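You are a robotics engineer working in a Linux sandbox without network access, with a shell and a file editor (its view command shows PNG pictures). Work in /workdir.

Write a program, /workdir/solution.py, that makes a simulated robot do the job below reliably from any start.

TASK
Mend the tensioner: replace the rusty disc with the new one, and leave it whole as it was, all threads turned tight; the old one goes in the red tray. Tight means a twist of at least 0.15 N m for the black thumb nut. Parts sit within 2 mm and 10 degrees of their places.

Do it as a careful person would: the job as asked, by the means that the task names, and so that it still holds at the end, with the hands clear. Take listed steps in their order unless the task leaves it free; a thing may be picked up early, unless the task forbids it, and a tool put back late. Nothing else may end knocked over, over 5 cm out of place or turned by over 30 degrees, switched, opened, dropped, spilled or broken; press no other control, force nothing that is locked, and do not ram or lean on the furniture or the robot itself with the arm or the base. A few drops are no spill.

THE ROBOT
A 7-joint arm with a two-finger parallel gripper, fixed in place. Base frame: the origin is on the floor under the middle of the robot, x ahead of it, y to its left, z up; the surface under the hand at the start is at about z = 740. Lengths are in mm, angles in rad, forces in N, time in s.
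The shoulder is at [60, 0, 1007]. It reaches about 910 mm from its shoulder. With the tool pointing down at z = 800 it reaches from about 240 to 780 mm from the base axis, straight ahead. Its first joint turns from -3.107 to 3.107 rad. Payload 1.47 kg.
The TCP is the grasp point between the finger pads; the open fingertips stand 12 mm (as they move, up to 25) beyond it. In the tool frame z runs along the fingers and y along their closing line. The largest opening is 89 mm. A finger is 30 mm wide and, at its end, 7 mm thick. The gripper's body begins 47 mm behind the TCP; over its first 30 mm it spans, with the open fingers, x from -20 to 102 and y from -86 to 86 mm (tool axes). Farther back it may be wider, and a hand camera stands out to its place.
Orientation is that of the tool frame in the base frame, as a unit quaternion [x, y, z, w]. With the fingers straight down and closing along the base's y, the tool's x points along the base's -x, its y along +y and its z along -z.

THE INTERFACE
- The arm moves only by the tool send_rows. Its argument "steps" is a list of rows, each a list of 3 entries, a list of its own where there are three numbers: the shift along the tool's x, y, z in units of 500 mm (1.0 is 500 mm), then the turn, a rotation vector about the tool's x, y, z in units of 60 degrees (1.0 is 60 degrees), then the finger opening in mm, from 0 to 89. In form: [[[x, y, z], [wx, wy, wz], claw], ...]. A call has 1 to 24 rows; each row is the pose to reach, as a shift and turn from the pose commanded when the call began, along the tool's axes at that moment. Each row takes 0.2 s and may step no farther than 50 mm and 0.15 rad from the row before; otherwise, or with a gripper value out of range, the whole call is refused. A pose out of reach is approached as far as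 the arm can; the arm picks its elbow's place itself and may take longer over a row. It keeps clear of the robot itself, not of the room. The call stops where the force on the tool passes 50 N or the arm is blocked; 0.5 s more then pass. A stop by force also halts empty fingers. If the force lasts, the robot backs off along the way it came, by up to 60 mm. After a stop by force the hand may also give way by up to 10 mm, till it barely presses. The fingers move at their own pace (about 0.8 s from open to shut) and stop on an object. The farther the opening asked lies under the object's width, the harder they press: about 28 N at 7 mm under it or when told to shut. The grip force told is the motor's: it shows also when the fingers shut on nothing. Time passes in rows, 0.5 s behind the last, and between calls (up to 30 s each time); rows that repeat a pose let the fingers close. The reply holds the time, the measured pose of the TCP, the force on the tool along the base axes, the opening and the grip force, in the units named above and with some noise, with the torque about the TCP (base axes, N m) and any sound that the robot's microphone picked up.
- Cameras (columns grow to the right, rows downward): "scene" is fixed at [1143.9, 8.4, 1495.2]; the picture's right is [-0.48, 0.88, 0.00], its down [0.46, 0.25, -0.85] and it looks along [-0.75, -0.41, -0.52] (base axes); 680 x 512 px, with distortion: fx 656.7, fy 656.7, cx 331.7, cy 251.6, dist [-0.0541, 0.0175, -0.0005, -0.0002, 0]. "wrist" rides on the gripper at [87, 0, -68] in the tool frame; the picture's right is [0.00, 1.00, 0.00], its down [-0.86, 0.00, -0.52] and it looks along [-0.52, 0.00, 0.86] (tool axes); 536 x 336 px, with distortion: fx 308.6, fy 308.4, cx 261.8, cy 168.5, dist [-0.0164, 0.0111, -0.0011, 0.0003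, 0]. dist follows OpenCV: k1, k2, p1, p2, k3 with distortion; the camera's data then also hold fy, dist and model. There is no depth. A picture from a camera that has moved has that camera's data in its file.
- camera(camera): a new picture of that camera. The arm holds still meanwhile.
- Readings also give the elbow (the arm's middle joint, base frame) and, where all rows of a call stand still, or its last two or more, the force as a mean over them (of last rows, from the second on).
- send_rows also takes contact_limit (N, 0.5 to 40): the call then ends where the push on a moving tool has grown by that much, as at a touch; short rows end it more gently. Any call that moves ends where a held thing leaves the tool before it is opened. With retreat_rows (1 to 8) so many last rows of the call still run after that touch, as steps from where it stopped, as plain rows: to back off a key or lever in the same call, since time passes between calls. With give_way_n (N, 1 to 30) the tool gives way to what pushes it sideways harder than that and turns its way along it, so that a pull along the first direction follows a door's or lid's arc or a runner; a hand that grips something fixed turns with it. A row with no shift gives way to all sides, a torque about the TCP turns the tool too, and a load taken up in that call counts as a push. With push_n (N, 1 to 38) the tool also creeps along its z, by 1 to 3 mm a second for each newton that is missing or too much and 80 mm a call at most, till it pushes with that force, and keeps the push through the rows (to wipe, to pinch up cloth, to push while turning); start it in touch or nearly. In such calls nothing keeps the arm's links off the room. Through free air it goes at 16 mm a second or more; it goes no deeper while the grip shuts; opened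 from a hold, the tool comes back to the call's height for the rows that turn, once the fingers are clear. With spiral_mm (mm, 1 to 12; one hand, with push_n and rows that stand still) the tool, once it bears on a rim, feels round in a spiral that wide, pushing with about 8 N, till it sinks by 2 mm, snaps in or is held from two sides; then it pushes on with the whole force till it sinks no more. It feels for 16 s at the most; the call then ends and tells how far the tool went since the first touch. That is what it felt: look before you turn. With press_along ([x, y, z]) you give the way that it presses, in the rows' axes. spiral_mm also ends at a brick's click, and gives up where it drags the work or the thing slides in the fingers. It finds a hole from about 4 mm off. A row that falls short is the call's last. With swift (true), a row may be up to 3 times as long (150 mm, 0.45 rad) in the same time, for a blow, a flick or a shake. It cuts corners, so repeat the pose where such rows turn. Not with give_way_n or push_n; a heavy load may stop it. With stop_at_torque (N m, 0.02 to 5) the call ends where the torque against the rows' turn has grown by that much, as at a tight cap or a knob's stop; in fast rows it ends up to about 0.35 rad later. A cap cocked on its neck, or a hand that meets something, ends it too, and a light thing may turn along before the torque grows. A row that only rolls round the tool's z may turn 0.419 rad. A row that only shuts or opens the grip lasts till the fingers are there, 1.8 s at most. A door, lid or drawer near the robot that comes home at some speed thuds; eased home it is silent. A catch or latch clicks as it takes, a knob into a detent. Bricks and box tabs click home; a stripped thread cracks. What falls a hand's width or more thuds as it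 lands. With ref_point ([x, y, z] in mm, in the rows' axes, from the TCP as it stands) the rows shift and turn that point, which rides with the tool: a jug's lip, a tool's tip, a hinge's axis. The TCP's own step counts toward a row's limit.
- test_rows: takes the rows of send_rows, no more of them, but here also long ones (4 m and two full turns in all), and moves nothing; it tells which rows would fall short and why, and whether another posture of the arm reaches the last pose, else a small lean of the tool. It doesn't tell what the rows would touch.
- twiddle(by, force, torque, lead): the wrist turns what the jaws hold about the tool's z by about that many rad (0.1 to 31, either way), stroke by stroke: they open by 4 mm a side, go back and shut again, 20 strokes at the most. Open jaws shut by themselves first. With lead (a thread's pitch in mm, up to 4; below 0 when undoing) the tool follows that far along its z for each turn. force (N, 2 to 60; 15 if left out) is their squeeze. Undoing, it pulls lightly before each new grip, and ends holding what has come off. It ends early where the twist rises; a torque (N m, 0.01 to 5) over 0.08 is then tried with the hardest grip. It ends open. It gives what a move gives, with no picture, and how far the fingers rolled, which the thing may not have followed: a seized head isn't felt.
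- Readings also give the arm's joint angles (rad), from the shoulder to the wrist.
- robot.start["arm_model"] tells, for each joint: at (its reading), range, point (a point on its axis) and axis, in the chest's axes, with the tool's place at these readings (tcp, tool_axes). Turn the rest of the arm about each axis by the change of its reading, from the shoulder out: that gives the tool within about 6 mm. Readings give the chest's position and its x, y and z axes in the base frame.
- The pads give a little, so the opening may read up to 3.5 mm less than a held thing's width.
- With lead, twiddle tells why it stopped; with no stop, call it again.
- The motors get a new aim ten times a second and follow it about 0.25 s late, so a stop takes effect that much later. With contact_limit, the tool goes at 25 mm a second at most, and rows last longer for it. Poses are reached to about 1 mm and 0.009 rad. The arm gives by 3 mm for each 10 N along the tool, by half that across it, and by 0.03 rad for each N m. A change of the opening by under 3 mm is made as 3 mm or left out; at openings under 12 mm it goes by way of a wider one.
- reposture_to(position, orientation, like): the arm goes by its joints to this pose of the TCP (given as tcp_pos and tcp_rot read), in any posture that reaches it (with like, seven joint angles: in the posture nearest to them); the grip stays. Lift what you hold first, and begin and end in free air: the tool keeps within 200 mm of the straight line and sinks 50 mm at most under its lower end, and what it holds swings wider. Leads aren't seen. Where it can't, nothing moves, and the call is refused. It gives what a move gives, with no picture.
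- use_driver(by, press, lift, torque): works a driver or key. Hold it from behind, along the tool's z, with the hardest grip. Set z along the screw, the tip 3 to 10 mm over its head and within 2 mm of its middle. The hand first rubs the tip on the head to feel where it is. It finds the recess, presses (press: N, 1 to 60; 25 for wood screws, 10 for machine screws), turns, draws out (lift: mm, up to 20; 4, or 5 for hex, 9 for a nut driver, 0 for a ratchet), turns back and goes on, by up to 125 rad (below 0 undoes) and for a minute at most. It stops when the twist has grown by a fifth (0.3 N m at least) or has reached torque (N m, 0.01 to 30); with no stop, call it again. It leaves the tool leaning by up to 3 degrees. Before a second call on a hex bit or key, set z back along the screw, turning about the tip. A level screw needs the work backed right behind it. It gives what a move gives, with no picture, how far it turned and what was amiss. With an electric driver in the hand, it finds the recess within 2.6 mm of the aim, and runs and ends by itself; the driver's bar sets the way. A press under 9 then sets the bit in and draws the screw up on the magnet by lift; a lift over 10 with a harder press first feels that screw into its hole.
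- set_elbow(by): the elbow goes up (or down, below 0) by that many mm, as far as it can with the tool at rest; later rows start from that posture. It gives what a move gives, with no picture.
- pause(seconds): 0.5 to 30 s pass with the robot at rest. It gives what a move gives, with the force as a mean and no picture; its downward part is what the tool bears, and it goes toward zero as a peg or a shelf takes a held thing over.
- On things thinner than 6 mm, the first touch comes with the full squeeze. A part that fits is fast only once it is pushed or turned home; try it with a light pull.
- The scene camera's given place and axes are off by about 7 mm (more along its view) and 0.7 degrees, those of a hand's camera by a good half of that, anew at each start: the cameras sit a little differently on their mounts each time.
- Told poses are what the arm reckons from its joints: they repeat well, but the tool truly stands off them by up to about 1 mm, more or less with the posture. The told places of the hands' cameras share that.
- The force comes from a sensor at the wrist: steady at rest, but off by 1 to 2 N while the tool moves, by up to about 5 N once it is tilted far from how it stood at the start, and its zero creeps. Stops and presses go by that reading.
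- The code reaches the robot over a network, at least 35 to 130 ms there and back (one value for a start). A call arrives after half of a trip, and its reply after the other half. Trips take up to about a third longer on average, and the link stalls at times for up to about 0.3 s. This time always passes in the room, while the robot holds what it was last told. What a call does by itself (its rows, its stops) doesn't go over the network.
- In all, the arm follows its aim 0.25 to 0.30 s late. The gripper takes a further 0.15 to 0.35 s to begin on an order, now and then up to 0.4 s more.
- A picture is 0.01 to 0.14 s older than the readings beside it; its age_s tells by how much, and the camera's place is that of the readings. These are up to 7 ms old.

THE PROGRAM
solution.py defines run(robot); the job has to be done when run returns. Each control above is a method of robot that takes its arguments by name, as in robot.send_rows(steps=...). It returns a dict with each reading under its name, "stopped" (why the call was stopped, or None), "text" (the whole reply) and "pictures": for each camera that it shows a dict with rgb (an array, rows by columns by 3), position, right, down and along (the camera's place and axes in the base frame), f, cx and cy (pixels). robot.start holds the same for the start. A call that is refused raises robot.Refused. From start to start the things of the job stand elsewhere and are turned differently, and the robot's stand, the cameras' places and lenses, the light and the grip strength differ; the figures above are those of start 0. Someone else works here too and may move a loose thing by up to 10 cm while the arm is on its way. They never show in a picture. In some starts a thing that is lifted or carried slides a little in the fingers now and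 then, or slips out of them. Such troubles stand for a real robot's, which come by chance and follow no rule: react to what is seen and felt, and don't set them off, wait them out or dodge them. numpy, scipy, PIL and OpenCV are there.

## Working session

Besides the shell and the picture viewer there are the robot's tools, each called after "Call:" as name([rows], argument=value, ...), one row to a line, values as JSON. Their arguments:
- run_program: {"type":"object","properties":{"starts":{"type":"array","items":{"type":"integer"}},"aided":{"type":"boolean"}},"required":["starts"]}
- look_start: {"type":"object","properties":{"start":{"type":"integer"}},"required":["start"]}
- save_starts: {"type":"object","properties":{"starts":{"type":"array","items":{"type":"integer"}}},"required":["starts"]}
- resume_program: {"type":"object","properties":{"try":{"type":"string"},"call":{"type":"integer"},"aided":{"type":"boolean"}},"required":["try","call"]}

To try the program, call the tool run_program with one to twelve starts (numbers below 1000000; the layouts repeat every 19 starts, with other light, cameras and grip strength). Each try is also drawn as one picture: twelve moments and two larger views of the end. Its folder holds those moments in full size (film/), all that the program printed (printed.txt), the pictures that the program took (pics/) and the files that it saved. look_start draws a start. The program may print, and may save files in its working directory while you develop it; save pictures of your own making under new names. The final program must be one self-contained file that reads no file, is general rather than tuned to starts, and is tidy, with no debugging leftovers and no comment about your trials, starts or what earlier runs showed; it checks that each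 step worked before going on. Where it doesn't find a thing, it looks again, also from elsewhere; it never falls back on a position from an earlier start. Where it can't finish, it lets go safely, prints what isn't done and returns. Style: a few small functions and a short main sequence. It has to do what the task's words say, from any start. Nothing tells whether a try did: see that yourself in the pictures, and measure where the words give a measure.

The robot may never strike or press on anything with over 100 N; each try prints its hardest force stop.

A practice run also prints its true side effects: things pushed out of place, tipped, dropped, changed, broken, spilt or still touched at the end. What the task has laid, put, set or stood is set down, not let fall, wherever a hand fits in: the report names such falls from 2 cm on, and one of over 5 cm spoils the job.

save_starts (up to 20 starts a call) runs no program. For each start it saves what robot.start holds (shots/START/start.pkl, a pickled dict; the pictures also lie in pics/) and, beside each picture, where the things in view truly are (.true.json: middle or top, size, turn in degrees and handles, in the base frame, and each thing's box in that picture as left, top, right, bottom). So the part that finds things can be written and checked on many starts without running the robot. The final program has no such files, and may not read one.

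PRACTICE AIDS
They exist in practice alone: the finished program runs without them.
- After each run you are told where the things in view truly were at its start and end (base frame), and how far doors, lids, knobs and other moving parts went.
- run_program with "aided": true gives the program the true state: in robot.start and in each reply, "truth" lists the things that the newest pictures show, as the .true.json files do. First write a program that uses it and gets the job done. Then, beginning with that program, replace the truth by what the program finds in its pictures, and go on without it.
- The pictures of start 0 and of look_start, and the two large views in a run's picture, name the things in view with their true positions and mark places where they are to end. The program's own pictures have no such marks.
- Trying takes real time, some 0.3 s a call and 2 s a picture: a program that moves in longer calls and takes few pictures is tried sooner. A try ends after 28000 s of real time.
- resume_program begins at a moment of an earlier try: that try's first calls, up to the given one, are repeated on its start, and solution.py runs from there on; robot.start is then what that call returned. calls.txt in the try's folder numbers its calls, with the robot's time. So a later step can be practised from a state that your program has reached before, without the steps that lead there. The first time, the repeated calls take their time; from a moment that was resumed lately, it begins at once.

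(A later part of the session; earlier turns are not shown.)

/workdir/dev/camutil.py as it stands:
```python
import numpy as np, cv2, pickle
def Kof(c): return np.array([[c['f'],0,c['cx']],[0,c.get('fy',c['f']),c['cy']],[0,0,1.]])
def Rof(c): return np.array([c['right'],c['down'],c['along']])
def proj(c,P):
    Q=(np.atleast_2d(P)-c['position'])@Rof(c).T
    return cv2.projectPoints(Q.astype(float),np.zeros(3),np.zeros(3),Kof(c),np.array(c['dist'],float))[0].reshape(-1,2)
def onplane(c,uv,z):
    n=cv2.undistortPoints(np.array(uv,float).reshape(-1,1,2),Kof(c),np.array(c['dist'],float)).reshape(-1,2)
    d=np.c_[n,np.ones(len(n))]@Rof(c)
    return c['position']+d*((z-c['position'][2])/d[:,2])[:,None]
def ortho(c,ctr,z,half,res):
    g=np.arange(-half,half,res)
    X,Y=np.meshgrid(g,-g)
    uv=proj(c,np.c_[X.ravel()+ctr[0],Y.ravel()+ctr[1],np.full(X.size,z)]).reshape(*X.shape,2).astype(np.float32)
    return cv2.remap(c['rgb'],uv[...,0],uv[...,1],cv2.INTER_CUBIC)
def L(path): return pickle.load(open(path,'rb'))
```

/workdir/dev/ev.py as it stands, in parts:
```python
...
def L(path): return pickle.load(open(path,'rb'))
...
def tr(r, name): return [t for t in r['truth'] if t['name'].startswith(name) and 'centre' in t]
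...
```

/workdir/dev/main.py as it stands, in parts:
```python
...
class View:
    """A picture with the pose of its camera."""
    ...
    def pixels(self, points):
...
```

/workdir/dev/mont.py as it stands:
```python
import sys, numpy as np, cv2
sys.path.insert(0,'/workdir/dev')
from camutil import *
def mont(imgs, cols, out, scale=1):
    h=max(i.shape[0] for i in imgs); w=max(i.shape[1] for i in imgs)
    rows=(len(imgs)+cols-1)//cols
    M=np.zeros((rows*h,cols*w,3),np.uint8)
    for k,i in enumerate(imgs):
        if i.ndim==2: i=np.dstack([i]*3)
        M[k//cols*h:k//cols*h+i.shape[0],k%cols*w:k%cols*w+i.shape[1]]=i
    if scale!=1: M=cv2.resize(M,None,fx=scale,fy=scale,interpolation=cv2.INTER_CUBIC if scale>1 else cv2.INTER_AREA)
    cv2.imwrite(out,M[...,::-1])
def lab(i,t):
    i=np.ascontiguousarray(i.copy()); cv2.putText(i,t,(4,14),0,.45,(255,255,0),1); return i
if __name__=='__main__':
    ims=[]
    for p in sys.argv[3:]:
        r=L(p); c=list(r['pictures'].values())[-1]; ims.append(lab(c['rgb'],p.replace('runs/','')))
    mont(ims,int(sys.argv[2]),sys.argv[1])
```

```bash
cd /workdir; sed -n 330,800p dev/main.py
```

```text
    def __init__(self, robot):
        self.robot, self.reading = robot, robot.start
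        self.offset, self.load, self.opening, self.lean = FINGERTIPS, None, 89., 0.
        self.adopt_measured_pose()

    @property
    def point(self):
        return self.tcp + self.axes @ self.offset

    def measured(self):
        return np.array(self.reading['tcp_pos']), Rotation.from_quat(self.reading['tcp_rot']).as_matrix()

    def adopt_measured_pose(self):
        self.tcp, self.axes = self.measured()
        closing = np.arctan2(-self.axes[0, 1], self.axes[1, 1])
        self.roll = (bearing(self.point) - closing) % (2 * np.pi) - np.pi

    def stand(self, point):
        """Take up the working posture."""
        axes = tool_axes(point, -ROLL, 0)
        tcp = point - axes @ self.offset
        self.reading = self.robot.reposture_to(position=list(tcp), like=[bearing(point), 0, 0, 1.9, 0, 1.25, -ROLL],
                                               orientation=list(Rotation.from_matrix(axes).as_quat()))
        self.tcp, self.axes, self.roll = tcp, axes, -ROLL

    def rest(self):
        self.reading = self.robot.pause(seconds=.5)
        self.check_load()

    def hold(self, part, place):
        tcp, axes = self.measured()
        self.load, self.offset = part, (place - tcp) @ axes

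    def grips(self, part):
        return abs(self.reading['gripper_width'] - part.width) < 2

    def check_load(self):
        if self.load and self.reading['gripper_width'] < self.load.width - 8:
            raise Missed(f'the {self.load.name} has slipped')

    def shut(self, part):
        self.move(opening=part.width - 11)
        return self.grips(part)

    def release(self, part):
        self.load, self.offset = None, FINGERTIPS
        self.move(opening=part.width + 11)

    def move(self, point=None, roll=None, lean=None, opening=None, step=45., **limit):
        """Go straight to a pose; what is left out stays as it is. False if the limit stopped it short."""
        start = np.r_[self.point, self.roll, self.lean]
        goal = np.r_[self.point if point is None else point, self.roll if roll is None else roll,
                     self.lean if lean is None else lean]
        self.opening = self.opening if opening is None else opening
        way = goal - start
        turn = abs(way[3]) + abs(way[4]) + abs(bearing(goal) - bearing(start))
        upright = np.allclose([*way[:2], *self.offset[:2], *self.axes[:2, 2], goal[4]], 0)
        only_rolls = upright and abs(way[2]) < .2 * abs(way[3])
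        count = int(np.ceil(max(np.linalg.norm(way[:3]) / step, turn / (.4 if only_rolls else .13), 1)))
        poses = np.linspace(start, goal, count + 1)[1:]
        return all(self.follow(poses[first:first + 23], limit) for first in range(0, count, 23))

    def follow(self, poses, limit):
        rows = []
        for pose in poses:
            axes = tool_axes(pose, *pose[3:])
            tcp = pose[:3] - axes @ self.offset
            turn = Rotation.from_matrix(self.axes.T @ axes).as_rotvec()
            turn[2] += 2 * np.pi * np.round((pose[3] - self.roll - turn[2]) / (2 * np.pi))
            rows.append([list((tcp - self.tcp) @ self.axes / 500), list(turn / (np.pi / 3)), self.opening])
        self.reading = self.robot.send_rows(steps=rows, **limit)
        stopped = self.reading['stopped'] or ''
        self.tcp, self.axes, self.roll, self.lean = tcp, axes, pose[3], pose[4]
        if "row's line" in stopped:
            self.tcp = at_height(tcp, self.reading['tcp_pos'][2])
        astray = np.linalg.norm(self.tcp - self.reading['tcp_pos']) > 8
        if astray or stopped and "row's line" not in stopped:
            self.adopt_measured_pose()
        self.check_load()
        if (astray or stopped) and not (stopped and limit):
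            raise Unfinished('the arm did not get where it was sent')
        return not stopped

    def feel(self, z, force, step=2.):
        """Go straight up or down to a height. False if a force stopped it short."""
        step = max(step, abs(z - self.point[2]) / 22)
        return self.move(at_height(self.point, z), step=step, contact_limit=force)


# The job

class Job:
    def __init__(self, robot):
        self.robot, self.arm = robot, Arm(robot)
        self.mount = np.zeros(6)
        self.stud = self.tray = at_height(self.arm.point, TABLE_Z)  # the stud's axis at the table's height
        self.fitted = {RUSTY, *STACK}
        self.places, self.spots = {}, []

    @property
    def table_z(self):
        return self.stud[2]

    def look(self):
        self.arm.rest()
        return View(self.robot.camera(camera='wrist')['pictures']['wrist'], self.mount)

    def rise(self):
        if self.arm.point[2] < self.table_z + CLEAR - 3:
            self.arm.move(at_height(self.arm.point, self.table_z + CLEAR), step=15)

    def travel(self, over, height=CLEAR, roll=-ROLL, lean=0., opening=None):
        """Go over a place, as far as the arm reaches, keeping above the stud."""
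        arm = self.arm
        self.rise()
        if abs(roll - arm.roll) > 1.3:
            if arm.lean:
                arm.move(within_reach(arm.point), lean=0.)
            arm.move(roll=roll)
        arm.move(within_reach(at_height(over, self.table_z + height), lean), roll, lean, opening,
                 step=25 if arm.load else 45)

    def look_round(self, near, height=CLEAR + 25):
        """Views from over a place, and then from all round higher up."""
        opening = None if self.arm.load else 89
        self.travel(near, height, opening=opening)
        yield self.look()
        for over in (near, self.stud, *self.spots[:2]):
            for roll in (-1.6, 1.6, ROLL, 0, -ROLL):
                self.travel(over, HIGH, roll)
                yield self.look()

    def find(self, view, part, guess, span):
        others = [place + other.height / 2 * UP for other, place in self.places.items() if other is not part]
        return find_part(view, part, guess, span, self.stud, others)

    def locate(self, part, near, views):
        """Find a loose part. A place counts once it is seen from two sides, which rules out printed pictures."""
        sightings = [near]

        def confirm(view):
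            for sighting in sightings:
                place = self.find(view, part, sighting, 4)
                if place is not None and apart(view.behind(place, sighting[2]), sighting) < 5:
                    return place
            place = self.find(view, part, at_height(view.origin, near[2]), 340)
            if place is not None and apart(place, SHOULDER) < reach(self.table_z + CLEAR, MOST_LEAN):
                sightings.append(place)
            return None

        self.places[part], view = search(part.name, confirm, chain(views, self.look_round(near)))
        return view

    def find_tensioner(self):
        """Look for the block where the scene camera shows it, or else all round; gives the view of it."""
        middle = at_height(SHOULDER, self.table_z)
        lookouts = [(middle + 500 * level(angle), 330) for angle in (0, .8, 1.6, -.8, -1.6)]
        if (guess := find_block(View(self.robot.start['pictures']['scene']), middle, 800)) is not None:
            lookouts.insert(0, (guess, 150))
        for guess, span in lookouts:
            self.arm.stand(middle + 400 * level(bearing(guess)) + 275 * UP)
            view = self.look()
            if (block := find_block(view, guess, span)) is not None:
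                self.stud = block
                return view
        raise Unfinished('the tensioner was not found')

    def touch_nut(self):
        """The height of the nut's top, by touch."""
        self.travel(self.stud, roll=self.arm.roll, opening=16)
        self.arm.move(self.stud + (NUT_TOP + 12) * UP)
        if self.arm.feel(self.table_z + NUT_TOP - 12, 3, step=1.3):
            raise Unfinished('the thumb nut was not felt where it was seen')
        z = self.arm.point[2] - .9
        self.arm.move(self.arm.point + 6 * UP)
        return z

    def survey(self):
        """Measure the stud, the table's height and the camera's mount; find the tray, the new disc and room."""
        first = self.find_tensioner()
        self.stud, _ = search('block', lambda view: find_block(view, self.stud), self.look_round(self.stud, HIGH - 20))
        views = []
        for height, rolls, span in ((HIGH - 20, (-ROLL, 0, ROLL), 20), (CLEAR, (ROLL, 0, -ROLL), 6)):
            for roll in rolls:
                self.travel(self.stud, height, roll)
                views.append(self.look())
            self.mount, self.stud = calibrate(views, self.mount, self.stud, span)
        self.stud = at_height(self.stud, self.touch_nut() - NUT_TOP)
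        self.mount, self.stud = calibrate([*views, self.look()], self.mount, self.stud, 4)
        views = [view.remount(self.mount) for view in (first, *views)]
        self.spots = parking_spots(views, self.stud)
        if len(self.spots) < len(STACK):
            raise Unfinished('there is no room on the table for the parts')
        self.tray, _ = search('red tray', lambda view: find_tray(view, self.stud, 400),
                              chain(views, self.look_round(self.stud)))
        self.locate(NEW, self.stud + 18 * UP, views)

    def go_over_stud(self, roll=-ROLL, lean=0., opening=None):
        """Come to stand over the stud, wherever the block now is; gives the view from there."""
        for _ in range(4):
            self.travel(self.stud, CLEAR, roll, lean, opening)
            view = self.look()
            stud = find_stud(view, self.stud)
            if stud is None:
                stud, _ = search('stud', lambda view: find_stud(view, self.stud), self.look_round(self.stud))
            steady, self.stud = apart(stud, self.stud) < 2, stud
            if steady:
                return view
        raise Unfinished('the block does not stay in its place')

    def regrip_nut(self, height, roll):
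        self.arm.release(NUT)
        self.arm.move(self.stud + (height + NUT.grip) * UP, step=15)
        self.arm.move(roll=roll)
        if not self.arm.shut(NUT):
            raise Missed('the thumb nut is not between the fingers')

    def pull_nut(self, height):
        """Give the gripped nut a light pull; True if it comes off."""
        if not self.arm.feel(self.arm.point[2] + 9, 4, step=1):
            return False
        self.arm.hold(NUT, self.stud + (height + 9) * UP)
        self.fitted.remove(NUT)
        return True

    def unscrew_nut(self):
        """Turn the nut stroke by stroke until a light pull takes it off."""
        arm, height = self.arm, NUT_TOP - NUT.height
        self.go_over_stud(ROLL, opening=NUT.width + 11)
        for _ in range(16):
            self.regrip_nut(height, ROLL)
            arm.move(arm.point + LEAD * UP, -ROLL)
            height = min(height + LEAD, NUT.seat + 1)
            if height > NUT.seat - 1 and self.pull_nut(height):
                return
        raise Unfinished('the thumb nut does not come off')

    def take_off(self, part):
        """Grip the top part of the stack and draw it off the stud."""
        arm = self.arm
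        self.go_over_stud(opening=part.width + 11)
        place = self.stud + part.seat * UP
        arm.move(place + 20 * UP, step=15)
        arm.feel(place[2] + part.grip, 3)
        self.fitted.discard(part)
        self.grip(part, place)

    def pick_up(self, part, attempt):
        """Find a loose part and grip it."""
        arm, view = self.arm, self.locate(part, self.places[part], [])
        place = self.places[part]
        lean = next((lean for lean in np.arange(0, MOST_LEAN, .02)
                     if apart(place, SHOULDER) < reach(self.table_z + CLEAR, lean)), MOST_LEAN)
        rolls = clear_rolls(view, part, place, self.stud, lean)
        self.travel(place, CLEAR, rolls[attempt // 2 % len(rolls)], lean, part.width + 11)
        arm.move(place + 45 * UP, step=25)
        place = self.find(self.look(), part, place, 25)
        if place is None:
            raise Missed
        self.places[part] = place
        arm.move(place + 40 * UP)
        if arm.feel(place[2] + 6, 3, step=4):
            arm.feel(place[2] - 3, 3, step=1.5)
        if arm.point[2] > place[2] + 2.5 + 15 * lean:
            raise Missed
        arm.move(arm.point + .7 * UP)
        self.grip(part, place)

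    def grip(self, part, place):
        if not self.arm.shut(part):
            raise Missed
        self.arm.hold(part, place)
        if not self.arm.feel(max(place[2] + 12, min(self.table_z + STUD_TOP + 4, place[2] + 50)), 12, step=4):
            raise Missed

    def see_load(self, view):
        """Measure how the held part sits between the fingers; it may have slid along the pads."""
        arm, part = self.arm, self.arm.load
        tcp, axes = arm.measured()
        expected = tcp + axes @ arm.offset
        row = expected + np.arange(-10, 10, .3)[:, None] * np.cross(axes[:, 1], UP)
        rows = [row + height * UP for height in range(-6, 7)]
        fits = [view.fit(places[view.match(places, part.rims).argmax()], part.rims, 1.2) for places in rows]
        place, score = max(fits, key=lambda fit: fit[1] - .06 * np.linalg.norm(fit[0] - expected))
        if score > .8:
            arm.hold(part, place)

    def bring(self, part, put):
        """Fetch a part from wherever it is and put it; start over when it gets away."""
        for attempt in range(8):
            try:
                if part in self.fitted:
                    self.take_off(part)
                elif not self.arm.load:
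                    self.pick_up(part, attempt)
                return put(part)
            except Missed:
                self.recover(part)
        raise Unfinished(f'the {part.name} keeps getting away')

    def recover(self, part):
        """Open the hand and note where to look for the part; one that slips over the stud may be on it."""
        last = at_height(self.arm.point, self.table_z)
        if self.arm.load or part not in self.places:
            self.places[part] = last
        self.fitted.discard(part)
        if self.arm.load and apart(last, self.stud) < 8:
            self.fitted.add(part)
        self.arm.release(part)
        self.rise()

    def set_down(self, part, place):
        """Lower the held part on to a place and let go. False if something is in the way."""
        arm = self.arm
        self.travel(place)
        arm.move(place + 24 * UP, step=25)
        if arm.feel(place[2] + 8, 3, step=4):
            arm.feel(place[2] - 8, 3)
        if arm.point[2] > place[2] + max(0, -part.grip) + 5:
            return False
        self.places[part] = at_height(arm.point, place[2])
        arm.release(part)
        self.rise()
        return True

    def park(self, part):
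        for spot in self.spots:
            free = all(apart(spot, place) > 50 for other, place in self.places.items() if other is not part)
            if free and self.set_down(part, spot):
                return
        raise Unfinished(f'there is no room to put the {part.name} down')

    def discard(self, part):
        """Lay the part in the tray and see that it lies there."""
        for _ in range(3):
            near = at_height(self.tray, self.table_z)
            self.tray, _ = search('red tray', lambda view: find_tray(view, near, 200), self.look_round(near))
            if self.set_down(part, self.tray):
                break
        else:
            raise Unfinished('the red tray is not free')
        place = self.find(self.look(), part, self.places[part], 25)
        if place is None or abs(place[2] - self.tray[2]) > 1:
            raise Missed

    def slide_on(self, part, shift):
        """Lower the held part over the stud, with a twist where it catches. True once it is down."""
        arm, seat = self.arm, self.table_z + part.seat
        arm.move(self.stud + shift + (STUD_TOP + 3) * UP, step=15)
        for twist in (.8, -.8, 0):
            arm.feel(seat - 4, 5)
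            if arm.point[2] < seat + (STUD_TOP - part.seat) / 4:
                return True
            arm.move(arm.point - 1.5 * UP, arm.roll + twist)
        return False

    def put_on(self, part):
        """Put the held part in its place on the stud, or else put it down to be gripped anew."""
        arm = self.arm
        roll = -.4 if arm.lean else -ROLL
        for shift in [np.zeros(3), *circle(1.5, 3)]:
            self.see_load(self.go_over_stud(roll, arm.lean))
            if self.slide_on(part, shift):
                arm.release(part)
                self.fitted.add(part)
                self.places.pop(part, None)
                return
        self.park(part)
        raise Missed(f'the {part.name} does not go on the stud')

    def start_thread(self, nut):
        """Put the held nut on and turn it under a light push until it withstands a light pull."""
        for _ in range(4):
            self.put_on(nut)
            self.go_over_stud(opening=nut.width + 11)
            self.regrip_nut(nut.seat, -ROLL)
            self.arm.move(self.arm.point - 2 * UP)
            self.arm.move(roll=ROLL)
            if not self.pull_nut(nut.seat - 2):
                return
        raise Unfinished('the thumb nut does not take on its thread')

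    def run_nut_down(self):
        """Turn the nut stroke by stroke until it bears."""
        height = NUT.seat - LEAD
        for _ in range(16):
            self.regrip_nut(height, -ROLL)
            height = max(height - LEAD, NUT_TOP - NUT.height)
            if not self.arm.move(self.stud + (height + NUT.grip) * UP, ROLL, stop_at_torque=.1):
                return self.arm.release(NUT)
        raise Unfinished('the thumb nut does not come to bear')

    def tighten_nut(self):
        """Turn the nut on in small steps, pressing the block to the table, until the twist stays high enough."""
        arm = self.arm
        for _ in range(8):
            self.go_over_stud(opening=NUT.width + 11)
            self.regrip_nut(NUT_TOP - NUT.height + 1, -ROLL)
            arm.move(arm.point - 2.5 * UP)
            twists = []
            while len(twists) < 25:
                arm.move(roll=arm.roll + .1)
                twists.append(arm.reading['ft_torque'][2])
                if np.sum(np.array(twists[-8:]) > TIGHT) >= 5:
                    return arm.release(NUT)
            arm.release(NUT)
        raise Unfinished('the thumb nut does not get tight')

    def check_height(self):
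        if abs(self.touch_nut() - self.table_z - NUT_TOP) > 1.7:
            raise Unfinished('the tensioner does not stand as high as it did')

    def withdraw(self):
        """Put down what is still held and take the hand clear."""
        if part := self.arm.load:
            try:
                self.park(part)
            except Unfinished:
                self.arm.release(part)
        self.arm.move(opening=max(self.arm.opening, 40))
        if self.spots:
            self.travel(self.spots[0], HIGH)


def run(robot):
    job = Job(robot)
    steps = [('survey the table', job.survey), ('unscrew the thumb nut', job.unscrew_nut)]
    steps += [(f'take off the {part.name}', partial(job.bring, part, job.park)) for part in STACK]
    steps += [('lay the rusty disc in the tray', partial(job.bring, RUSTY, job.discard))]
    steps += [(f'put on the {part.name}', partial(job.bring, part, job.put_on)) for part in (NEW, UPPER, WASHER, SPRING)]
    steps += [('start the nut on its thread', partial(job.bring, NUT, job.start_thread)),
              ('run it down', job.run_nut_down), ('tighten it', job.tighten_nut),
              ('check the height of the stack', job.check_height)]
    try:
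        while steps:
            steps[0][1]()
            steps.pop(0)
    except (Unfinished, robot.Refused) as reason:
        print(f'Stopped: {reason}. Not done: {", ".join(name for name, _ in steps)}.')
    with suppress(Unfinished, robot.Refused):
        job.withdraw()
```

```bash
cd /workdir; cat dev/x_tip.py; cat dev/debug.py; cat dev/x_state.py; ls runs/020_start56; cat dev/show.py dev/ev.py
```

```text
BACK, FORTH = np.radians(68), np.radians(38)
def tip(job, part, place, roll):
    arm = job.arm
    job.travel(place, CLEAR, roll, 0, part.width + 11)
    arm.offset = FINGERTIPS - [15, 0, 0]
    corner = place + 3 * level(bearing(place) - roll)
    arm.move(corner + 60 * UP, step=25)
    arm.move(lean=BACK)
    arm.feel(place[2] + 8, 3, step=4)
    arm.feel(place[2] - 5, 3, step=1.5)
    _log('corner at', arm.point)
    arm.move(arm.point + .7 * UP)
    arm.shut(part)
    arm.move(corner + 60 * UP, step=15)
    arm.move(lean=0.)
    arm.move(roll=-roll)
    arm.move(lean=-FORTH)
    arm.feel(place[2] + 28, 3, step=4)
    arm.feel(place[2], 3, step=1.5)
    _log('corner at', arm.point)
    job.look()
    arm.move(opening=part.width + 11)
    job.look()
    arm.move(corner + 60 * UP, step=15)
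    arm.move(lean=0.)
    arm.offset = FINGERTIPS
def true_place(job, near):
    job.arm.rest(); r = job.robot.camera(camera='wrist')
    ts = [t for t in r['truth'] if 'centre' in t and 'size' in t and t['size'][0] < 40]
    t = min(ts, key=lambda t: apart(np.array(t['centre']), near)); _log('TRUE', t['name'], t['centre'], t['tilt'])
    return at_height(t['centre'], job.table_z)
def shots(job, spot):
    for roll, h, d in ((1.6, 150, 0), (.5, 200, 60), (-.8, 45, 0), (-ROLL, 45, 0), (-ROLL, 150, 0)):
        job.travel(spot + [d, 0, 0], max(h, CLEAR), roll, opening=89 if h > 100 else 39)
        if h < CLEAR: job.arm.move(spot + h * UP, step=25)
        job.look()
    return true_place(job, spot)
def _run(robot):
    job = Job(robot); _state(job); arm = job.arm
    for part, spot in zip(STACK, job.spots): job.places[part] = spot
    spot = job.spots[6]
    for part, home in zip(STACK, job.spots):
        job.pick_up(part, 0); job.set_down(part, spot)
        place = job.places[part]
        for _ in range(1 if part is UPPER else 2):
            tip(job, part, place, -np.pi / 2)
            place = shots(job, place)
        job.travel(place, CLEAR, 0., 0, part.width + 11); arm.move(place + 20 * UP, step=25); arm.feel(place[2] - 3, 3); arm.move(arm.point + .7 * UP)
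        try:
            job.grip(part, place); job.see_load(job.go_over_stud()); job.set_down(part, home)
        except Missed: job.recover(part)


# ---- development tracing ----
import pickle as _pk, time as _time, traceback as _tb
np.set_printoptions(precision=1, suppress=True, linewidth=200)
_LOG = open('log.txt', 'w'); _S = dict(depth=0, n=0, last=None, truth={}, job=None, t=0)
def _log(*a): print('%6.1f' % _S['t'], '  ' * _S['depth'], *a, file=_LOG, flush=True)
def _f(x):
    if isinstance(x, Part): return x.name
    if isinstance(x, (View, Job, Arm)) or callable(x): return '.'
    if isinstance(x, (tuple, list)): return '(' + ','.join(_f(y) for y in x[:8]) + ')'
    if isinstance(x, (float, np.floating)): return '%.2f' % x
    if isinstance(x, np.ndarray): return str(x) if x.size < 9 else 'arr'
    return str(x)[:40]
def _trace(fn, name):
    def w(*a, **k):
        _log('>', name, ' '.join(_f(x) for x in a if _f(x) != '.'), *[f'{q}={_f(v)}' for q, v in k.items()]); _S['depth'] += 1; t = _time.process_time()
        try: r = fn(*a, **k)
        except Exception as e:
            _S['depth'] -= 1; _log('!', name, type(e).__name__, e); raise
        _S['depth'] -= 1
        if r is not None or name.startswith('find'): _log('<', name, _f(r), 'cpu %.1f' % (_time.process_time() - t))
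        return r
    return w
for _n in list(vars(Job)):
    if callable(getattr(Job, _n)) and _n[0] != '_' and _n not in ('look', 'rise', 'find', 'travel', 'look_round'): setattr(Job, _n, _trace(getattr(Job, _n), _n))
for _n in ('find_block', 'find_tray', 'find_stud', 'find_part', 'parking_spots', 'clear_rolls'): globals()[_n] = _trace(globals()[_n], _n)
_cal = calibrate
def calibrate(*a):
    m, s = _cal(*a); _log('calibrate', m[:3], np.round(m[3:] * 1000), s); return m, s
_hold = Arm.hold
def _h(self, part, place): _hold(self, part, place); _log('hold', part.name, place, 'offset', self.offset)
Arm.hold = _h
_ji = Job.__init__
def _j(self, robot): _ji(self, robot); _S['job'] = self
Job.__init__ = _j
class _Proxy:
    def __init__(s, r): s._r = r; s.start = r.start; s.Refused = r.Refused
    def __getattr__(s, name):
        def call(**k):
            _S['n'] += 1
            r = getattr(s._r, name)(**k)
            if name == 'camera':
                j = _S['job']; r2 = dict(r, last=_S['last'], mount=j.mount, stud=j.stud)
                _pk.dump(r2, open('v%03d.pkl' % _S['n'], 'wb'))
                tr = [(t['name'][:5], np.round(t['centre'], 1).tolist(), round(t['tilt']), *([round(t['yaw'])] if t['name'][:4] in ('blac', 'gree') else [])) for t in r.get('truth', []) if 'centre' in t and t['name'][:4] in ('disc', 'rust', 'cone', 'bras', 'blac', 'gree')]
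                ch = [t for t in tr if t[1:] not in _S['truth'].get(t[0], [])]
                for t in tr: _S['truth'].setdefault(t[0], []).append(t[1:])
                _log('#%d' % _S['n'], 'camera', *ch)
                if j.arm.load and 'truth' in r:
                    tcp, ax = j.arm.measured()
                    for t in r['truth']:
                        if 'centre' in t and np.linalg.norm(t['centre'] - tcp) < 45 and t['size'][0] < 40:
                            _log('inhand', t['name'][:5], (t['centre'] - t['size'][2] / 2 * UP - tcp) @ ax - j.arm.offset, 'tilt', t['tilt'])
                return r
            _S['last'] = {q: v for q, v in r.items() if q != 'pictures'}; _S['t'] = r['time_s']
            extra = [l[:160] for l in r['text'].split('\n') if any(q in l for q in ('sound', 'heard', 'out of reach', 'left', 'spiral', 'went'))]
            _log('#%d' % _S['n'], name[:5], len(k.get('steps', [])), *[f'{q[:7]}={v}' for q, v in k.items() if q not in ('steps', 'position', 'orientation', 'like', 'seconds')],
                 'p', np.array(r['tcp_pos']), 'F', np.array(r.get('mean force', r['ft_force'])), 'T', r['ft_torque'], 'w', r['gripper_width'], 'j', np.array(r['joint angles'])[[2, 6]], (r['stopped'] or '')[:60], *extra)
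            return r
        return call
_run = run
def run(robot):
    try: _run(_Proxy(robot))
    except Exception:
        _log(_tb.format_exc()); raise

MOUNT=[0.9176530050926384, 1.5534582916581339, 2.1933633046999526, 0.0015386803302628361, 0.0007515031916342377, 0.0008997184738954691]
STUD=[478.6597598600121, 149.95572526071518, 740.4]
SPOTS=[[355.7, 123.1, 740.4], [382.7, 63.1, 740.4], [352.7, 186.1, 740.4], [382.7, 0.1, 740.4], [376.7, 246.1, 740.4], [436.7, 270.1, 740.4], [376.7, -62.9, 740.4], [352.7, 306.1, 740.4]]

def _state(job):
    job.mount = np.array(MOUNT); job.stud = np.array(STUD); job.spots = [np.array(s) for s in SPOTS]
    job.fitted = set()
calls.txt
film
film.png
log.txt
pics
printed.txt
solution.py
v003.pkl
v007.pkl
v036.pkl
v039.pkl
v045.pkl
v048.pkl
v052.pkl
v058.pkl
v062.pkl
v064.pkl
v080.pkl
v083.pkl
v089.pkl
v092.pkl
v096.pkl
v102.pkl
v106.pkl
v108.pkl
v120.pkl
v129.pkl
v133.pkl
v162.pkl
v165.pkl
v171.pkl
v174.pkl
v178.pkl
v184.pkl
v188.pkl
v190.pkl
v206.pkl
v209.pkl
v215.pkl
v218.pkl
v222.pkl
v228.pkl
v232.pkl
v234.pkl
v246.pkl
v250.pkl
from ev import *
# show.py run:call[:x,y,z] ...
ims=[]
for a in sys.argv[1:]:
    f=a.split(':'); r=L(glob.glob(f'/workdir/runs/{f[0]}*/v{int(f[1]):03d}.pkl')[0] if '_' not in f[0] else f'/workdir/runs/{f[0]}/v{int(f[1]):03d}.pkl')
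    v=View(r['pictures']['wrist'],r['mount']); im=r['pictures']['wrist']['rgb'].copy()
    for p in f[2:]:
        u=v.pixels(np.array(eval(p),float)).astype(int); cv2.circle(im,(int(u[0]),int(u[1])),22,(255,0,255),1)
    ims.append(lab(im,a[:22]))
mont(ims,min(3,len(ims)),'/tmp/m.png')
import sys,os,glob,pickle,json; sys.path.insert(0,'/workdir/dev')
from main import *
from mont import mont,lab
np.set_printoptions(precision=2,suppress=True,linewidth=200)
def L(path): return pickle.load(open(path,'rb'))
STARTS=(0,1,2,3,6,7,8,9,10,11,16,17)
cal=L('/workdir/dev/cal009.pkl')
def tr(r, name): return [t for t in r['truth'] if t['name'].startswith(name) and 'centre' in t]
def kind(t):
    n=t['name']
    return NUT if n.startswith('black') else SPRING if n.startswith('cone') else WASHER if n.startswith('brass') else RUSTY if n.startswith('rusty') else (UPPER if t['tilt']>90 else NEW) if n=='disc' else None
def pics(starts=STARTS):
    for s in starts:
        for f in sorted(glob.glob(f'/workdir/runs/009_start{s}/v*.pkl')):
            r=L(f)
            if 'wrist' in r['pictures']: yield s,os.path.basename(f)[:-4],View(r['pictures']['wrist'],cal[s][:6]),r
def parts(r):
    for t in r['truth']:
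        k=kind(t) if 'centre' in t else None
        if k:
            c=np.array(t['centre'],float); c[2]-=k.height/2
            R=Rotation.from_quat(r['last']['tcp_rot']).as_matrix()
            yield k,('hand' if c[2]>845 else 'stud' if c[2]>790 else 'rest'),c,R.T@(c-r['last']['tcp_pos']),R
def rep(k,x):
    x=np.array(x); print(k,len(x),'mean',x.mean(0),'sd',x.std(0),'min',x.min(0),'max',x.max(0))
```

```bash
cd /workdir; cut -c1-220 runs/020_start56/log.txt | grep -n -E "TRUE|camera|---|Error|slip" | head -80; cat dev/v.sh dev/slips.sh
```

```text
5: 232.8      #3 camera ('green', [478.0, 151.0, 791.0], 0, -81) ('disc', [568.0, 330.0, 760.0], 0) ('disc', [382.0, 1.0, 742.0], 180) ('brass', [352.0, 186.0, 744.0], 0) ('cone ', [382.0, 64.0, 748.0], 0) ('black', [356.0
14: 237.8    #7 camera
51: 293.7  #36 camera ('black', [376.0, -66.0, 760.0], 106, -11)
54: 296.1  #39 camera ('black', [380.0, -37.0, 747.0], 0, -4)
60: 303.1  #45 camera
63: 306.6  #48 camera
67: 311.9  #52 camera
73: 318.4  #58 camera
77: 323.0  #62 camera
79: 324.1  #64 camera
80: 324.1  TRUE black thumb nut [380.0, -37.0, 747.0] 0
98: 354.8  #80 camera ('black', [380.0, -41.0, 761.0], 106, 174)
101: 357.1  #83 camera ('disc', [382.0, 2.0, 742.0], 180) ('black', [382.0, -19.0, 749.0], 19, 178)
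107: 364.2  #89 camera
110: 367.8  #92 camera
114: 373.1  #96 camera
120: 379.5  #102 camera
124: 383.8  #106 camera
126: 384.9  #108 camera
127: 384.9  TRUE black thumb nut [382.0, -19.0, 749.0] 19
142: 406.7    #120 camera ('black', [478.0, 150.0, 875.0], 19, -27)
161: 419.6      #129 camera ('black', [354.0, 121.0, 747.0], 0, -25)
170: 423.7    #133 camera
207: 476.5  #162 camera ('cone ', [376.0, -67.0, 759.0], 106)
210: 478.8  #165 camera ('cone ', [374.0, -80.0, 748.0], 180)
216: 485.9  #171 camera
219: 489.4  #174 camera
223: 494.8  #178 camera
229: 501.2  #184 camera
233: 505.5  #188 camera
235: 506.6  #190 camera
236: 506.6  TRUE cone spring [374.0, -80.0, 748.0] 180
254: 537.2  #206 camera ('cone ', [374.0, -84.0, 761.0], 74)
257: 539.6  #209 camera ('cone ', [383.0, -50.0, 750.0], 90)
263: 546.8  #215 camera
266: 550.3  #218 camera
270: 555.6  #222 camera
276: 562.1  #228 camera
280: 566.3  #232 camera
282: 567.4  #234 camera
283: 567.4  TRUE cone spring [383.0, -50.0, 750.0] 90
300: 586.5      #246 camera ('cone ', [378.0, -49.0, 750.0], 90)
309: 591.6    #250 camera
357:    raise Missed(f'the {self.load.name} has slipped')
358:<run_path>.Missed: the brass washer has slipped
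#!/bin/bash
# compact view of a log: v.sh run from to
sed -n "${2:-1},${3:-\$}p" /workdir/runs/$1/log.txt | grep -v "pause 0\|> find_stud\|< go_over\|> go_over\|> find_part\|> clear\|< search\|> find_tray\|> see_load\|> find_block" | sed -E 's/T \[[^,]*,[^,]*, ([^]]*)\] /T\1 /; s/ j \[[^]]*\]//; s/stopped in row ([0-9]+): the force.*/STOP\1/; s/ +/ /g; s/cpu 0.[0-9]//; s/send_ //; s/contact=/c/' | cut -c1-${W:-140}
#!/bin/bash
for f in "$@"; do
grep -n "held thing left\|heard: thud" $f/log.txt | cut -d: -f1 | while read n; do
echo "== $f  stud $(grep 'calibrate' $f/log.txt | tail -1 | grep -o '\[[^]]*\]$')"; awk -v n=$n 'NR<n && /hold /{h=$0} NR==n-1{p=$0} NR==n{print h; print p; print} NR>n && /camera \(/{print; exit}' $f/log.txt | sed -E 's/ F \[.*\] w/ w/; s/ j \[[^]]*\]//; s/ +/ /g; s/: the held.*//' | cut -c1-150
done; done
```

```bash
cd /workdir; bash dev/slips.sh runs/01[0-8]_* runs/007_* runs/009_* 2>/dev/null | grep -v "^ *[0-9.]* *#[0-9]* send_ [0-9]* .* w [0-9.]* $" | cut -c1-150 | head -120
```

```text
== runs/013_start24  stud [501.5 174.2 739.6]
 283.6 hold upper disc [384.6 20.6 739.6] offset [-0.2 -0.6 25.6]
 286.9 > go_over_stud -2.30 0.00
 288.7 #190 send_ 5 p [384.5 20.4 889.9] w 17.2 stopped in row 5
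 292.6 #194 camera ('disc', [386.0, 23.0, 742.0], 180)
== runs/016_start46  stud [489.2 252.3 740.2]
 342.7 hold cone spring [457.4 123.7 740.2] offset [-0.3 0.3 25.6]
 345.9 > go_over_stud -2.30 0.00
 346.9 #232 send_ 5 p [457.7 124. 855.8] w 8.4 stopped in row 3
 351.8 #237 camera ('cone ', [456.0, 122.0, 748.0], 0)
== runs/016_start49  stud [475.9 316.3 740. ]
 177.3 hold brass washer [476. 316.3 806. ] offset [-0. 0.3 26.3]
 183.2 #117 send_ 6 p [424.5 195.8 891.2] w 11.2 stopped in row 6
 187.2 #121 camera ('brass', [430.0, 206.0, 744.0], 0)
== runs/016_start50  stud [588.1 226.2 741.4]
 191.6 hold upper disc [588.1 225.9 803.4] offset [ 0.1 -0.2 24.6]
 199.1 #132 send_ 5 p [404.4 229.8 790.1] w 17.1 stopped in row 5
 204.9 #137 camera ('disc', [404.0, 229.0, 742.0], 180)
== runs/016_start54  stud [ 193.7 -468.6  740. ]
 172.8 hold brass washer [ 193.7 -468.7 806. ] offset [ 0.1 -0.3 25.7]
 179.3 #118 send_ 5 p [ 263.2 -357.9 830.1] w 11.0 stopped in row 4
 184.3 #123 camera ('brass', [351.0, -432.0, 744.0], 0)
== runs/016_start54  stud [ 193.7 -468.6  740. ]
 314.6 hold upper disc [ 81.6 -322. 740. ] offset [ 0.6 0.6 25.1]
 321.2 #214 send_ 8 p [ 161.2 -427.9 890.1] w 16.3 stopped in row 6
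 324.9 #218 camera ('disc', [91.0, -406.0, 742.0], 0)
== runs/017_start54  stud 
 344.5 hold new disc [ 194. -468.9 864.3] offset [-0.4 -0.4 25.4]
 351.8 inhand disc [ 1.7 0.4 -0.1] tilt 1
 352.9 #24 send_ 2 contact=10 p [ 189.4 -476.8 861. ] w 16.3 stopped in row 2
== runs/018_start55  stud [410.5 355.9 739.3]
 152.7 hold cone spring [410.5 356. 813.3] offset [-0.1 -0.5 26.1]
 158.2 #103 send_ 6 p [353.8 233.2 890.3] w 8.1 stopped in row 6
 162.3 #107 camera ('cone ', [352.0, 229.0, 748.0], 0)
== runs/018_start55  stud [410.5 355.9 739.3]
 406.3 hold thumb nut [304.1 275.4 739.3] offset [-0.3 -0.2 26. ]
 409.6 > go_over_stud -2.30 0.00
 411.3 #269 send_ 5 p [304.1 275.6 890.3] w 14.5 stopped in row 5
 415.2 #273 camera ('black', [254.0, 276.0, 747.0], 180, 44)
== runs/009_start10  stud 

grip t 143.2 p [639.5 301.1 828.4] e [0.5 0.1 0.7] F [ 0.2 -0.3 -0. ] Tz 0.0 w 27.5 ff 26.4 
 !! stopped in row 5
== runs/009_start10  stud 

 !! stopped in row 5
 stop t 144.9 p [639.3 301.3 885.9] e [0. 0. 0.] F [ 0.2 -0.1 -0.6] Tz 0.0 w 17.3 ff 0.1 stopped in row 5
== runs/009_start10  stud 

 stop t 144.9 p [639.3 301.3 885.9] e [0. 0. 0.] F [ 0.2 -0.1 -0.6] Tz 0.0 w 17.3 ff 0.1 stopped in row 5
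lift t 144.9 p [639.3 301.3 885.9] e [0. 0. 0.] F [ 0.2 -0.1 -0.6] Tz 0.0 w 17.3 ff 0.1 stopped in row 5
== runs/009_start10  stud 

lift t 144.9 p [639.3 301.3 885.9] e [0. 0. 0.] F [ 0.2 -0.1 -0.6] Tz 0.0 w 17.3 ff 0.1 stopped in row 5
LOST upper t 144.9 p [639.3 301.3 885.9] e [0. 0. 0.] F [ 0.2 -0.1 -0.6] Tz 0.0 w 17.3 ff 0.1 stopped in row 5
== runs/009_start9  stud 

grip t 179.3 p [405.8 287.3 766.2] e [-0.2 0.3 0.5] F [-0.4 0.1 0.6] Tz 0.0 w 27.5 ff 27.9 
 !! stopped in row 4
== runs/009_start9  stud 

 !! stopped in row 4
 stop t 180.9 p [406. 286.7 892.1] e [0. 0. 0.] F [ 0.2 -0.1 -0.1] Tz 0.0 w 16.8 ff 0.0 stopped in row 4
== runs/009_start9  stud 

 stop t 180.9 p [406. 286.7 892.1] e [0. 0. 0.] F [ 0.2 -0.1 -0.1] Tz 0.0 w 16.8 ff 0.0 stopped in row 4
LOST upper t 180.9 p [406. 286.7 892.1] e [0. 0. 0.] F [ 0.2 -0.1 -0.1] Tz 0.0 w 16.8 ff 0.0 stopped in row 4
```

```bash
cd /workdir/dev; cat t_crop.py | head -40; cat mont.py; ls ../runs/019*/
```

```text
from ev import *
P={p.name:p for p in (NUT,SPRING,WASHER,UPPER,NEW)}
ims=[];cnt={}
for n,k,c,rel,R,r in L('/tmp/hand.pkl')[::-1]:
    if k not in P or cnt.get(k,0)>=2: continue
    cnt[k]=cnt.get(k,0)+1
    v=View(r['pictures']['wrist'],r['mount']); part=P[k]; p,_=v.fit(c,part.rims,1.8)
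    u=v.pixels(c+part.height/2*UP); x,y=int(u[0]),int(u[1]); im=r['pictures']['wrist']['rgb']
    crop=cv2.resize(im[y-48:y+48,x-48:x+48],None,fx=4,fy=4,interpolation=cv2.INTER_CUBIC)
    crop=(255*(crop/255.)**.6).astype(np.uint8)
    a0=np.arctan2(*(v.origin-p)[1::-1])
    for rad,h,f,l,m in part.rims:
        for q in v.pixels(p+rad*level(a0+np.radians(np.linspace(f,l,abs(m))))+h*UP):
            q=((q-[x-48,y-48]+.5)*4).astype(int); cv2.circle(crop,(int(q[0]),int(q[1])),1,(255,0,0),-1)
    ims.append((k,lab(crop,k)))
mont([i for _,i in sorted(ims,key=lambda t:t[0])],4,'/tmp/m.png')
import sys, numpy as np, cv2
sys.path.insert(0,'/workdir/dev')
from camutil import *
def mont(imgs, cols, out, scale=1):
    h=max(i.shape[0] for i in imgs); w=max(i.shape[1] for i in imgs)
    rows=(len(imgs)+cols-1)//cols
    M=np.zeros((rows*h,cols*w,3),np.uint8)
    for k,i in enumerate(imgs):
        if i.ndim==2: i=np.dstack([i]*3)
        M[k//cols*h:k//cols*h+i.shape[0],k%cols*w:k%cols*w+i.shape[1]]=i
    if scale!=1: M=cv2.resize(M,None,fx=scale,fy=scale,interpolation=cv2.INTER_CUBIC if scale>1 else cv2.INTER_AREA)
    cv2.imwrite(out,M[...,::-1])
def lab(i,t):
    i=np.ascontiguousarray(i.copy()); cv2.putText(i,t,(4,14),0,.45,(255,255,0),1); return i
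if __name__=='__main__':
    ims=[]
    for p in sys.argv[3:]:
        r=L(p); c=list(r['pictures'].values())[-1]; ims.append(lab(c['rgb'],p.replace('runs/','')))
    mont(ims,int(sys.argv[2]),sys.argv[1])
calls.txt
film
film.png
log.txt
pics
printed.txt
solution.py
v003.pkl
v007.pkl
v026.pkl
v031.pkl
v039.pkl
v042.pkl
v045.pkl
v049.pkl
```

```bash
cd /workdir/dev; cat > t_lie.py <<'EOF'
from ev import *
def crop(run,n,c,half=36,s=4):
    r=L(glob.glob(f'/workdir/runs/{run}*/v{n:03d}.pkl')[0]); v=View(r['pictures']['wrist'],r['mount']); im=r['pictures']['wrist']['rgb']
    u=v.pixels(np.array(c,float)); x,y=int(u[0]),int(u[1])
    im=cv2.copyMakeBorder(im,200,200,200,200,cv2.BORDER_CONSTANT); x+=200;y+=200
    k=cv2.resize(im[y-half:y+half,x-half:x+half],None,fx=s,fy=s,interpolation=cv2.INTER_CUBIC)
    return lab(k,f'{run}:{n}')
if __name__=='__main__':
    ims=[crop('020',n,[374,-80,748]) for n in (171,174,178,184,188)]+[crop('020',n,[383,-50,750]) for n in (215,218,222,228,232)]
    for n in (39,42,45,49):
        r=L(f'/workdir/runs/019_start55/v{n:03d}.pkl' if os.path.exists(f'/workdir/runs/019_start55') else glob.glob(f'/workdir/runs/019*/v{n:03d}.pkl')[0])
        t=tr(r,'black')
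        if t: print(n,t[0]['centre'],t[0]['tilt']); ims.append(crop('019',n,t[0]['centre']))
    mont(ims,5,'/tmp/m.png')
EOF
python t_lie.py
```

```text
39 [377.0, -66.0, 770.0] 104
42 [376.0, -66.0, 759.0] 104
45 [374.0, -62.0, 753.0] 90
49 [374.0, -62.0, 753.0] 90
```

View /tmp/m.png

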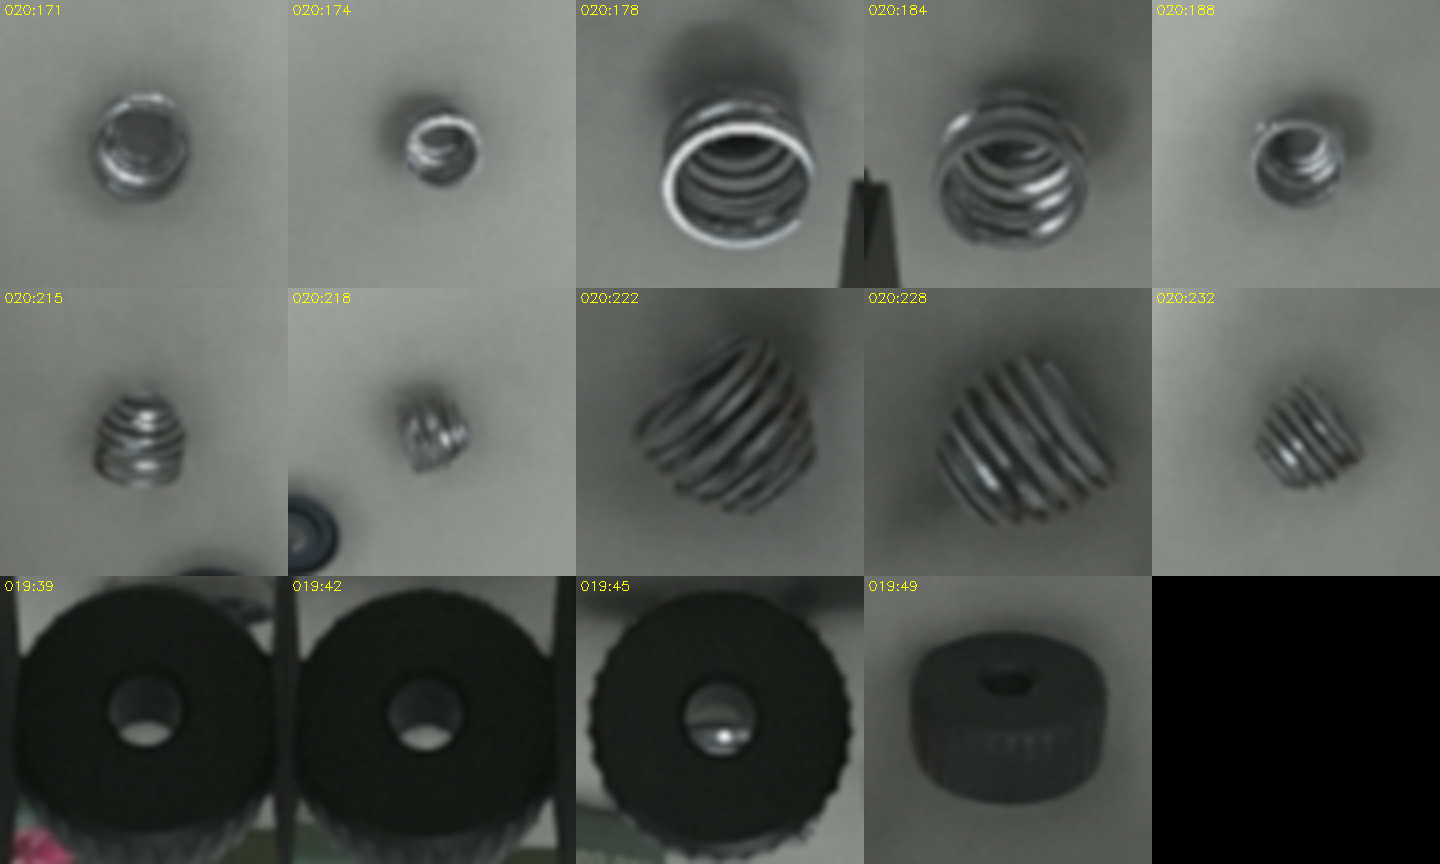

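```bash
cd /workdir; sed -n 30,58p runs/020_start56/log.txt | sed -E 's/ +/ /g; s/T \[[^]]*\]//' | cut -c1-150; python - <<'EOF'
import pickle,glob,numpy as np
r=pickle.load(open('/workdir/runs/020_start56/v036.pkl','rb'))
print(r['last']['joint angles'], r['last']['elbow'])
s=pickle.load(open(glob.glob('/workdir/shots/*/start.pkl')[0],'rb'))
for j in s['arm_model']['joints'] if 'joints' in s['arm_model'] else [s['arm_model']]: print(j)
EOF
```

```text
 257.9 #18 send_ 8 contact=3 p [377.2 -62.5 765.7] F [ 0.3 -0.3 0.7]  w 25.6 j [-0.2 -2.3] stopped in row 6: the force on the tool changed by as much 
 259.2 #19 send_ 1 p [377.1 -62.5 765.7] F [ 0. -0.4 0.5]  w 36.9 j [-0.2 -2.3] 
 261.6 #20 send_ 9 p [377.1 -62.9 890. ] F [ 0.1 -0.2 0.3]  w 36.9 j [-0.1 -2.3] 
 261.6 < set_down True cpu 0.0
 263.4 #21 send_ 6 p [377.6 -63.3 889.7] F [ 0.2 -0.4 0.3]  w 36.9 j [-0. -1.6] 
 264.8 #22 send_ 3 p [380.3 -45.2 824.6] F [ 0.1 -0.2 0.5]  w 36.9 j [ 0. -1.5] 
 267.4 #23 send_ 10 p [375.2 -77.3 823.9] F [-0.4 -0.3 0.3]  w 36.9 j [-0.5 -2.9] 
 270.5 #24 send_ 13 contact=3 p [374.7 -76.9 770.9] F [-0.3 -0.2 0.5]  w 36.9 j [-0.4 -3. ] 
 272.8 #25 send_ 9 contact=3 p [374.9 -77.1 763.1] F [-0.2 -0.5 0.9]  w 36.9 j [-0.4 -3. ] stopped in row 8: the force on the tool changed by as much 
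 272.8 corner at [377.3 -60. 740. ]
 273.6 #26 send_ 1 p [375.2 -76.9 763.8] F [-0.4 -0.5 0.5]  w 36.9 j [-0.4 -3. ] 
 274.7 #27 send_ 1 p [375.1 -76.9 763.9] F [-0.4 -0.5 0.3]  w 26.0 j [-0.4 -3. ] 
 276.1 #28 send_ 4 p [374.8 -76.2 823.7] F [-0.2 0. 0.2]  w 26.0 j [-0.5 -2.9] 
 278.7 #29 send_ 10 p [380.7 -44.8 825.5] F [ 0. -0.4 0.5]  w 26.0 j [-0. -1.5] 
 283.9 #30 send_ 23 p [379.2 -75. 824.5] F [ 0.3 -0.4 0.4]  w 26.0 j [0.2 1.2] 
 284.9 #31 send_ 2 p [375.2 -75.2 824.4] F [ 0.2 -0.4 0.6]  w 26.0 j [0.3 1.4] 
 287.5 #32 send_ 6 p [372.6 -86.2 809.6] F [ 0.1 -0.4 0.3]  w 26.0 j [-0.1 0.6] 
 290.4 #33 send_ 8 contact=3 p [372.9 -86.4 778.1] F [ 0. -0.2 0.4]  w 26.0 j [-0.1 0.5] 
 292.7 #34 send_ 19 contact=3 p [373. -86.3 769.3] F [-0.2 -0.2 0.8]  w 26.0 j [-0.1 0.5] stopped in row 8: the force on the tool changed by as much a
 292.7 corner at [377.3 -60. 759.2]
 293.7 #35 pause 0 p [373. -86.3 769.3] F [ 0. -0.4 0.6]  w 26.0 j [-0.1 0.5] 
 293.7 #36 camera ('black', [376.0, -66.0, 760.0], 106, -11)
 295.0 #37 send_ 1 p [373. -86.2 769.3] F [-0.1 -0.3 0.5]  w 36.9 j [-0.1 0.5] 
 296.1 #38 pause 0 p [373. -86.2 769.3] F [-0.1 -0.2 0.4]  w 36.9 j [-0.1 0.5] 
 296.1 #39 camera ('black', [380.0, -37.0, 747.0], 0, -4)
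 297.3 #40 send_ 3 p [373.1 -86.8 810.3] F [ 0.1 -0.3 0.4]  w 36.9 j [-0.1 0.6] 
 299.1 #41 send_ 6 p [375.3 -75.2 825.1] F [0.3 0.4 0.7]  w 36.9 j [0.2 1.4] 
 300.7 #42 send_ 5 p [374.9 -75. 889.7] F [ 0.5 -0.3 0.7]  w 36.9 j [0.2 1.5] 
 302.0 #43 send_ 1 p [376.9 -63.2 915. ] F [-0.1 -0.1 0.5]  w 88.4 j [0.2 1.5] 
[-0.527, 0.182, -0.073, 2.539, 0.81, 0.916, 0.483] [148.1, -55.9, 1286.0]
{'at': [0.8676, -0.18605, -0.32323, 2.07781, -0.06231, 1.24075, -2.57244], 'range': [[-3.05433, 3.05433], [-2.02458, 2.05949], [-3.05433, 3.05433], [-0.05236, 3.15905], [-3.05433, 3.05433], [-1.65806, 3.10669], [-3.05433, 3.05433]], 'point': [[60.0, 0.0, 0.0], [60.0, 0.0, 0.0], [24.9, -41.4, 287.9], [69.3, -14.8, 297.2], [365.8, 169.4, 259.4], [365.8, 169.4, 259.4], [429.8, 210.4, 162.4]], 'axis': [[0.0, 0.0, 1.0], [-0.7628, 0.6467, 0.0], [-0.1197, -0.1412, 0.9827], [-0.5215, 0.8513, 0.0588], [0.7967, 0.5104, -0.3238], [-0.5395, 0.842, -0.0002], [0.0003, -0.0001, -1.0]], 'slides': [False, False, False, False, False, False, False], 'tcp': [429.9, 210.4, 12.6], 'tool_axes': [[-1.0, -0.0006, -0.0003], [-0.0006, 1.0, -0.0001], [0.0003, -0.0001, -1.0]]}
```

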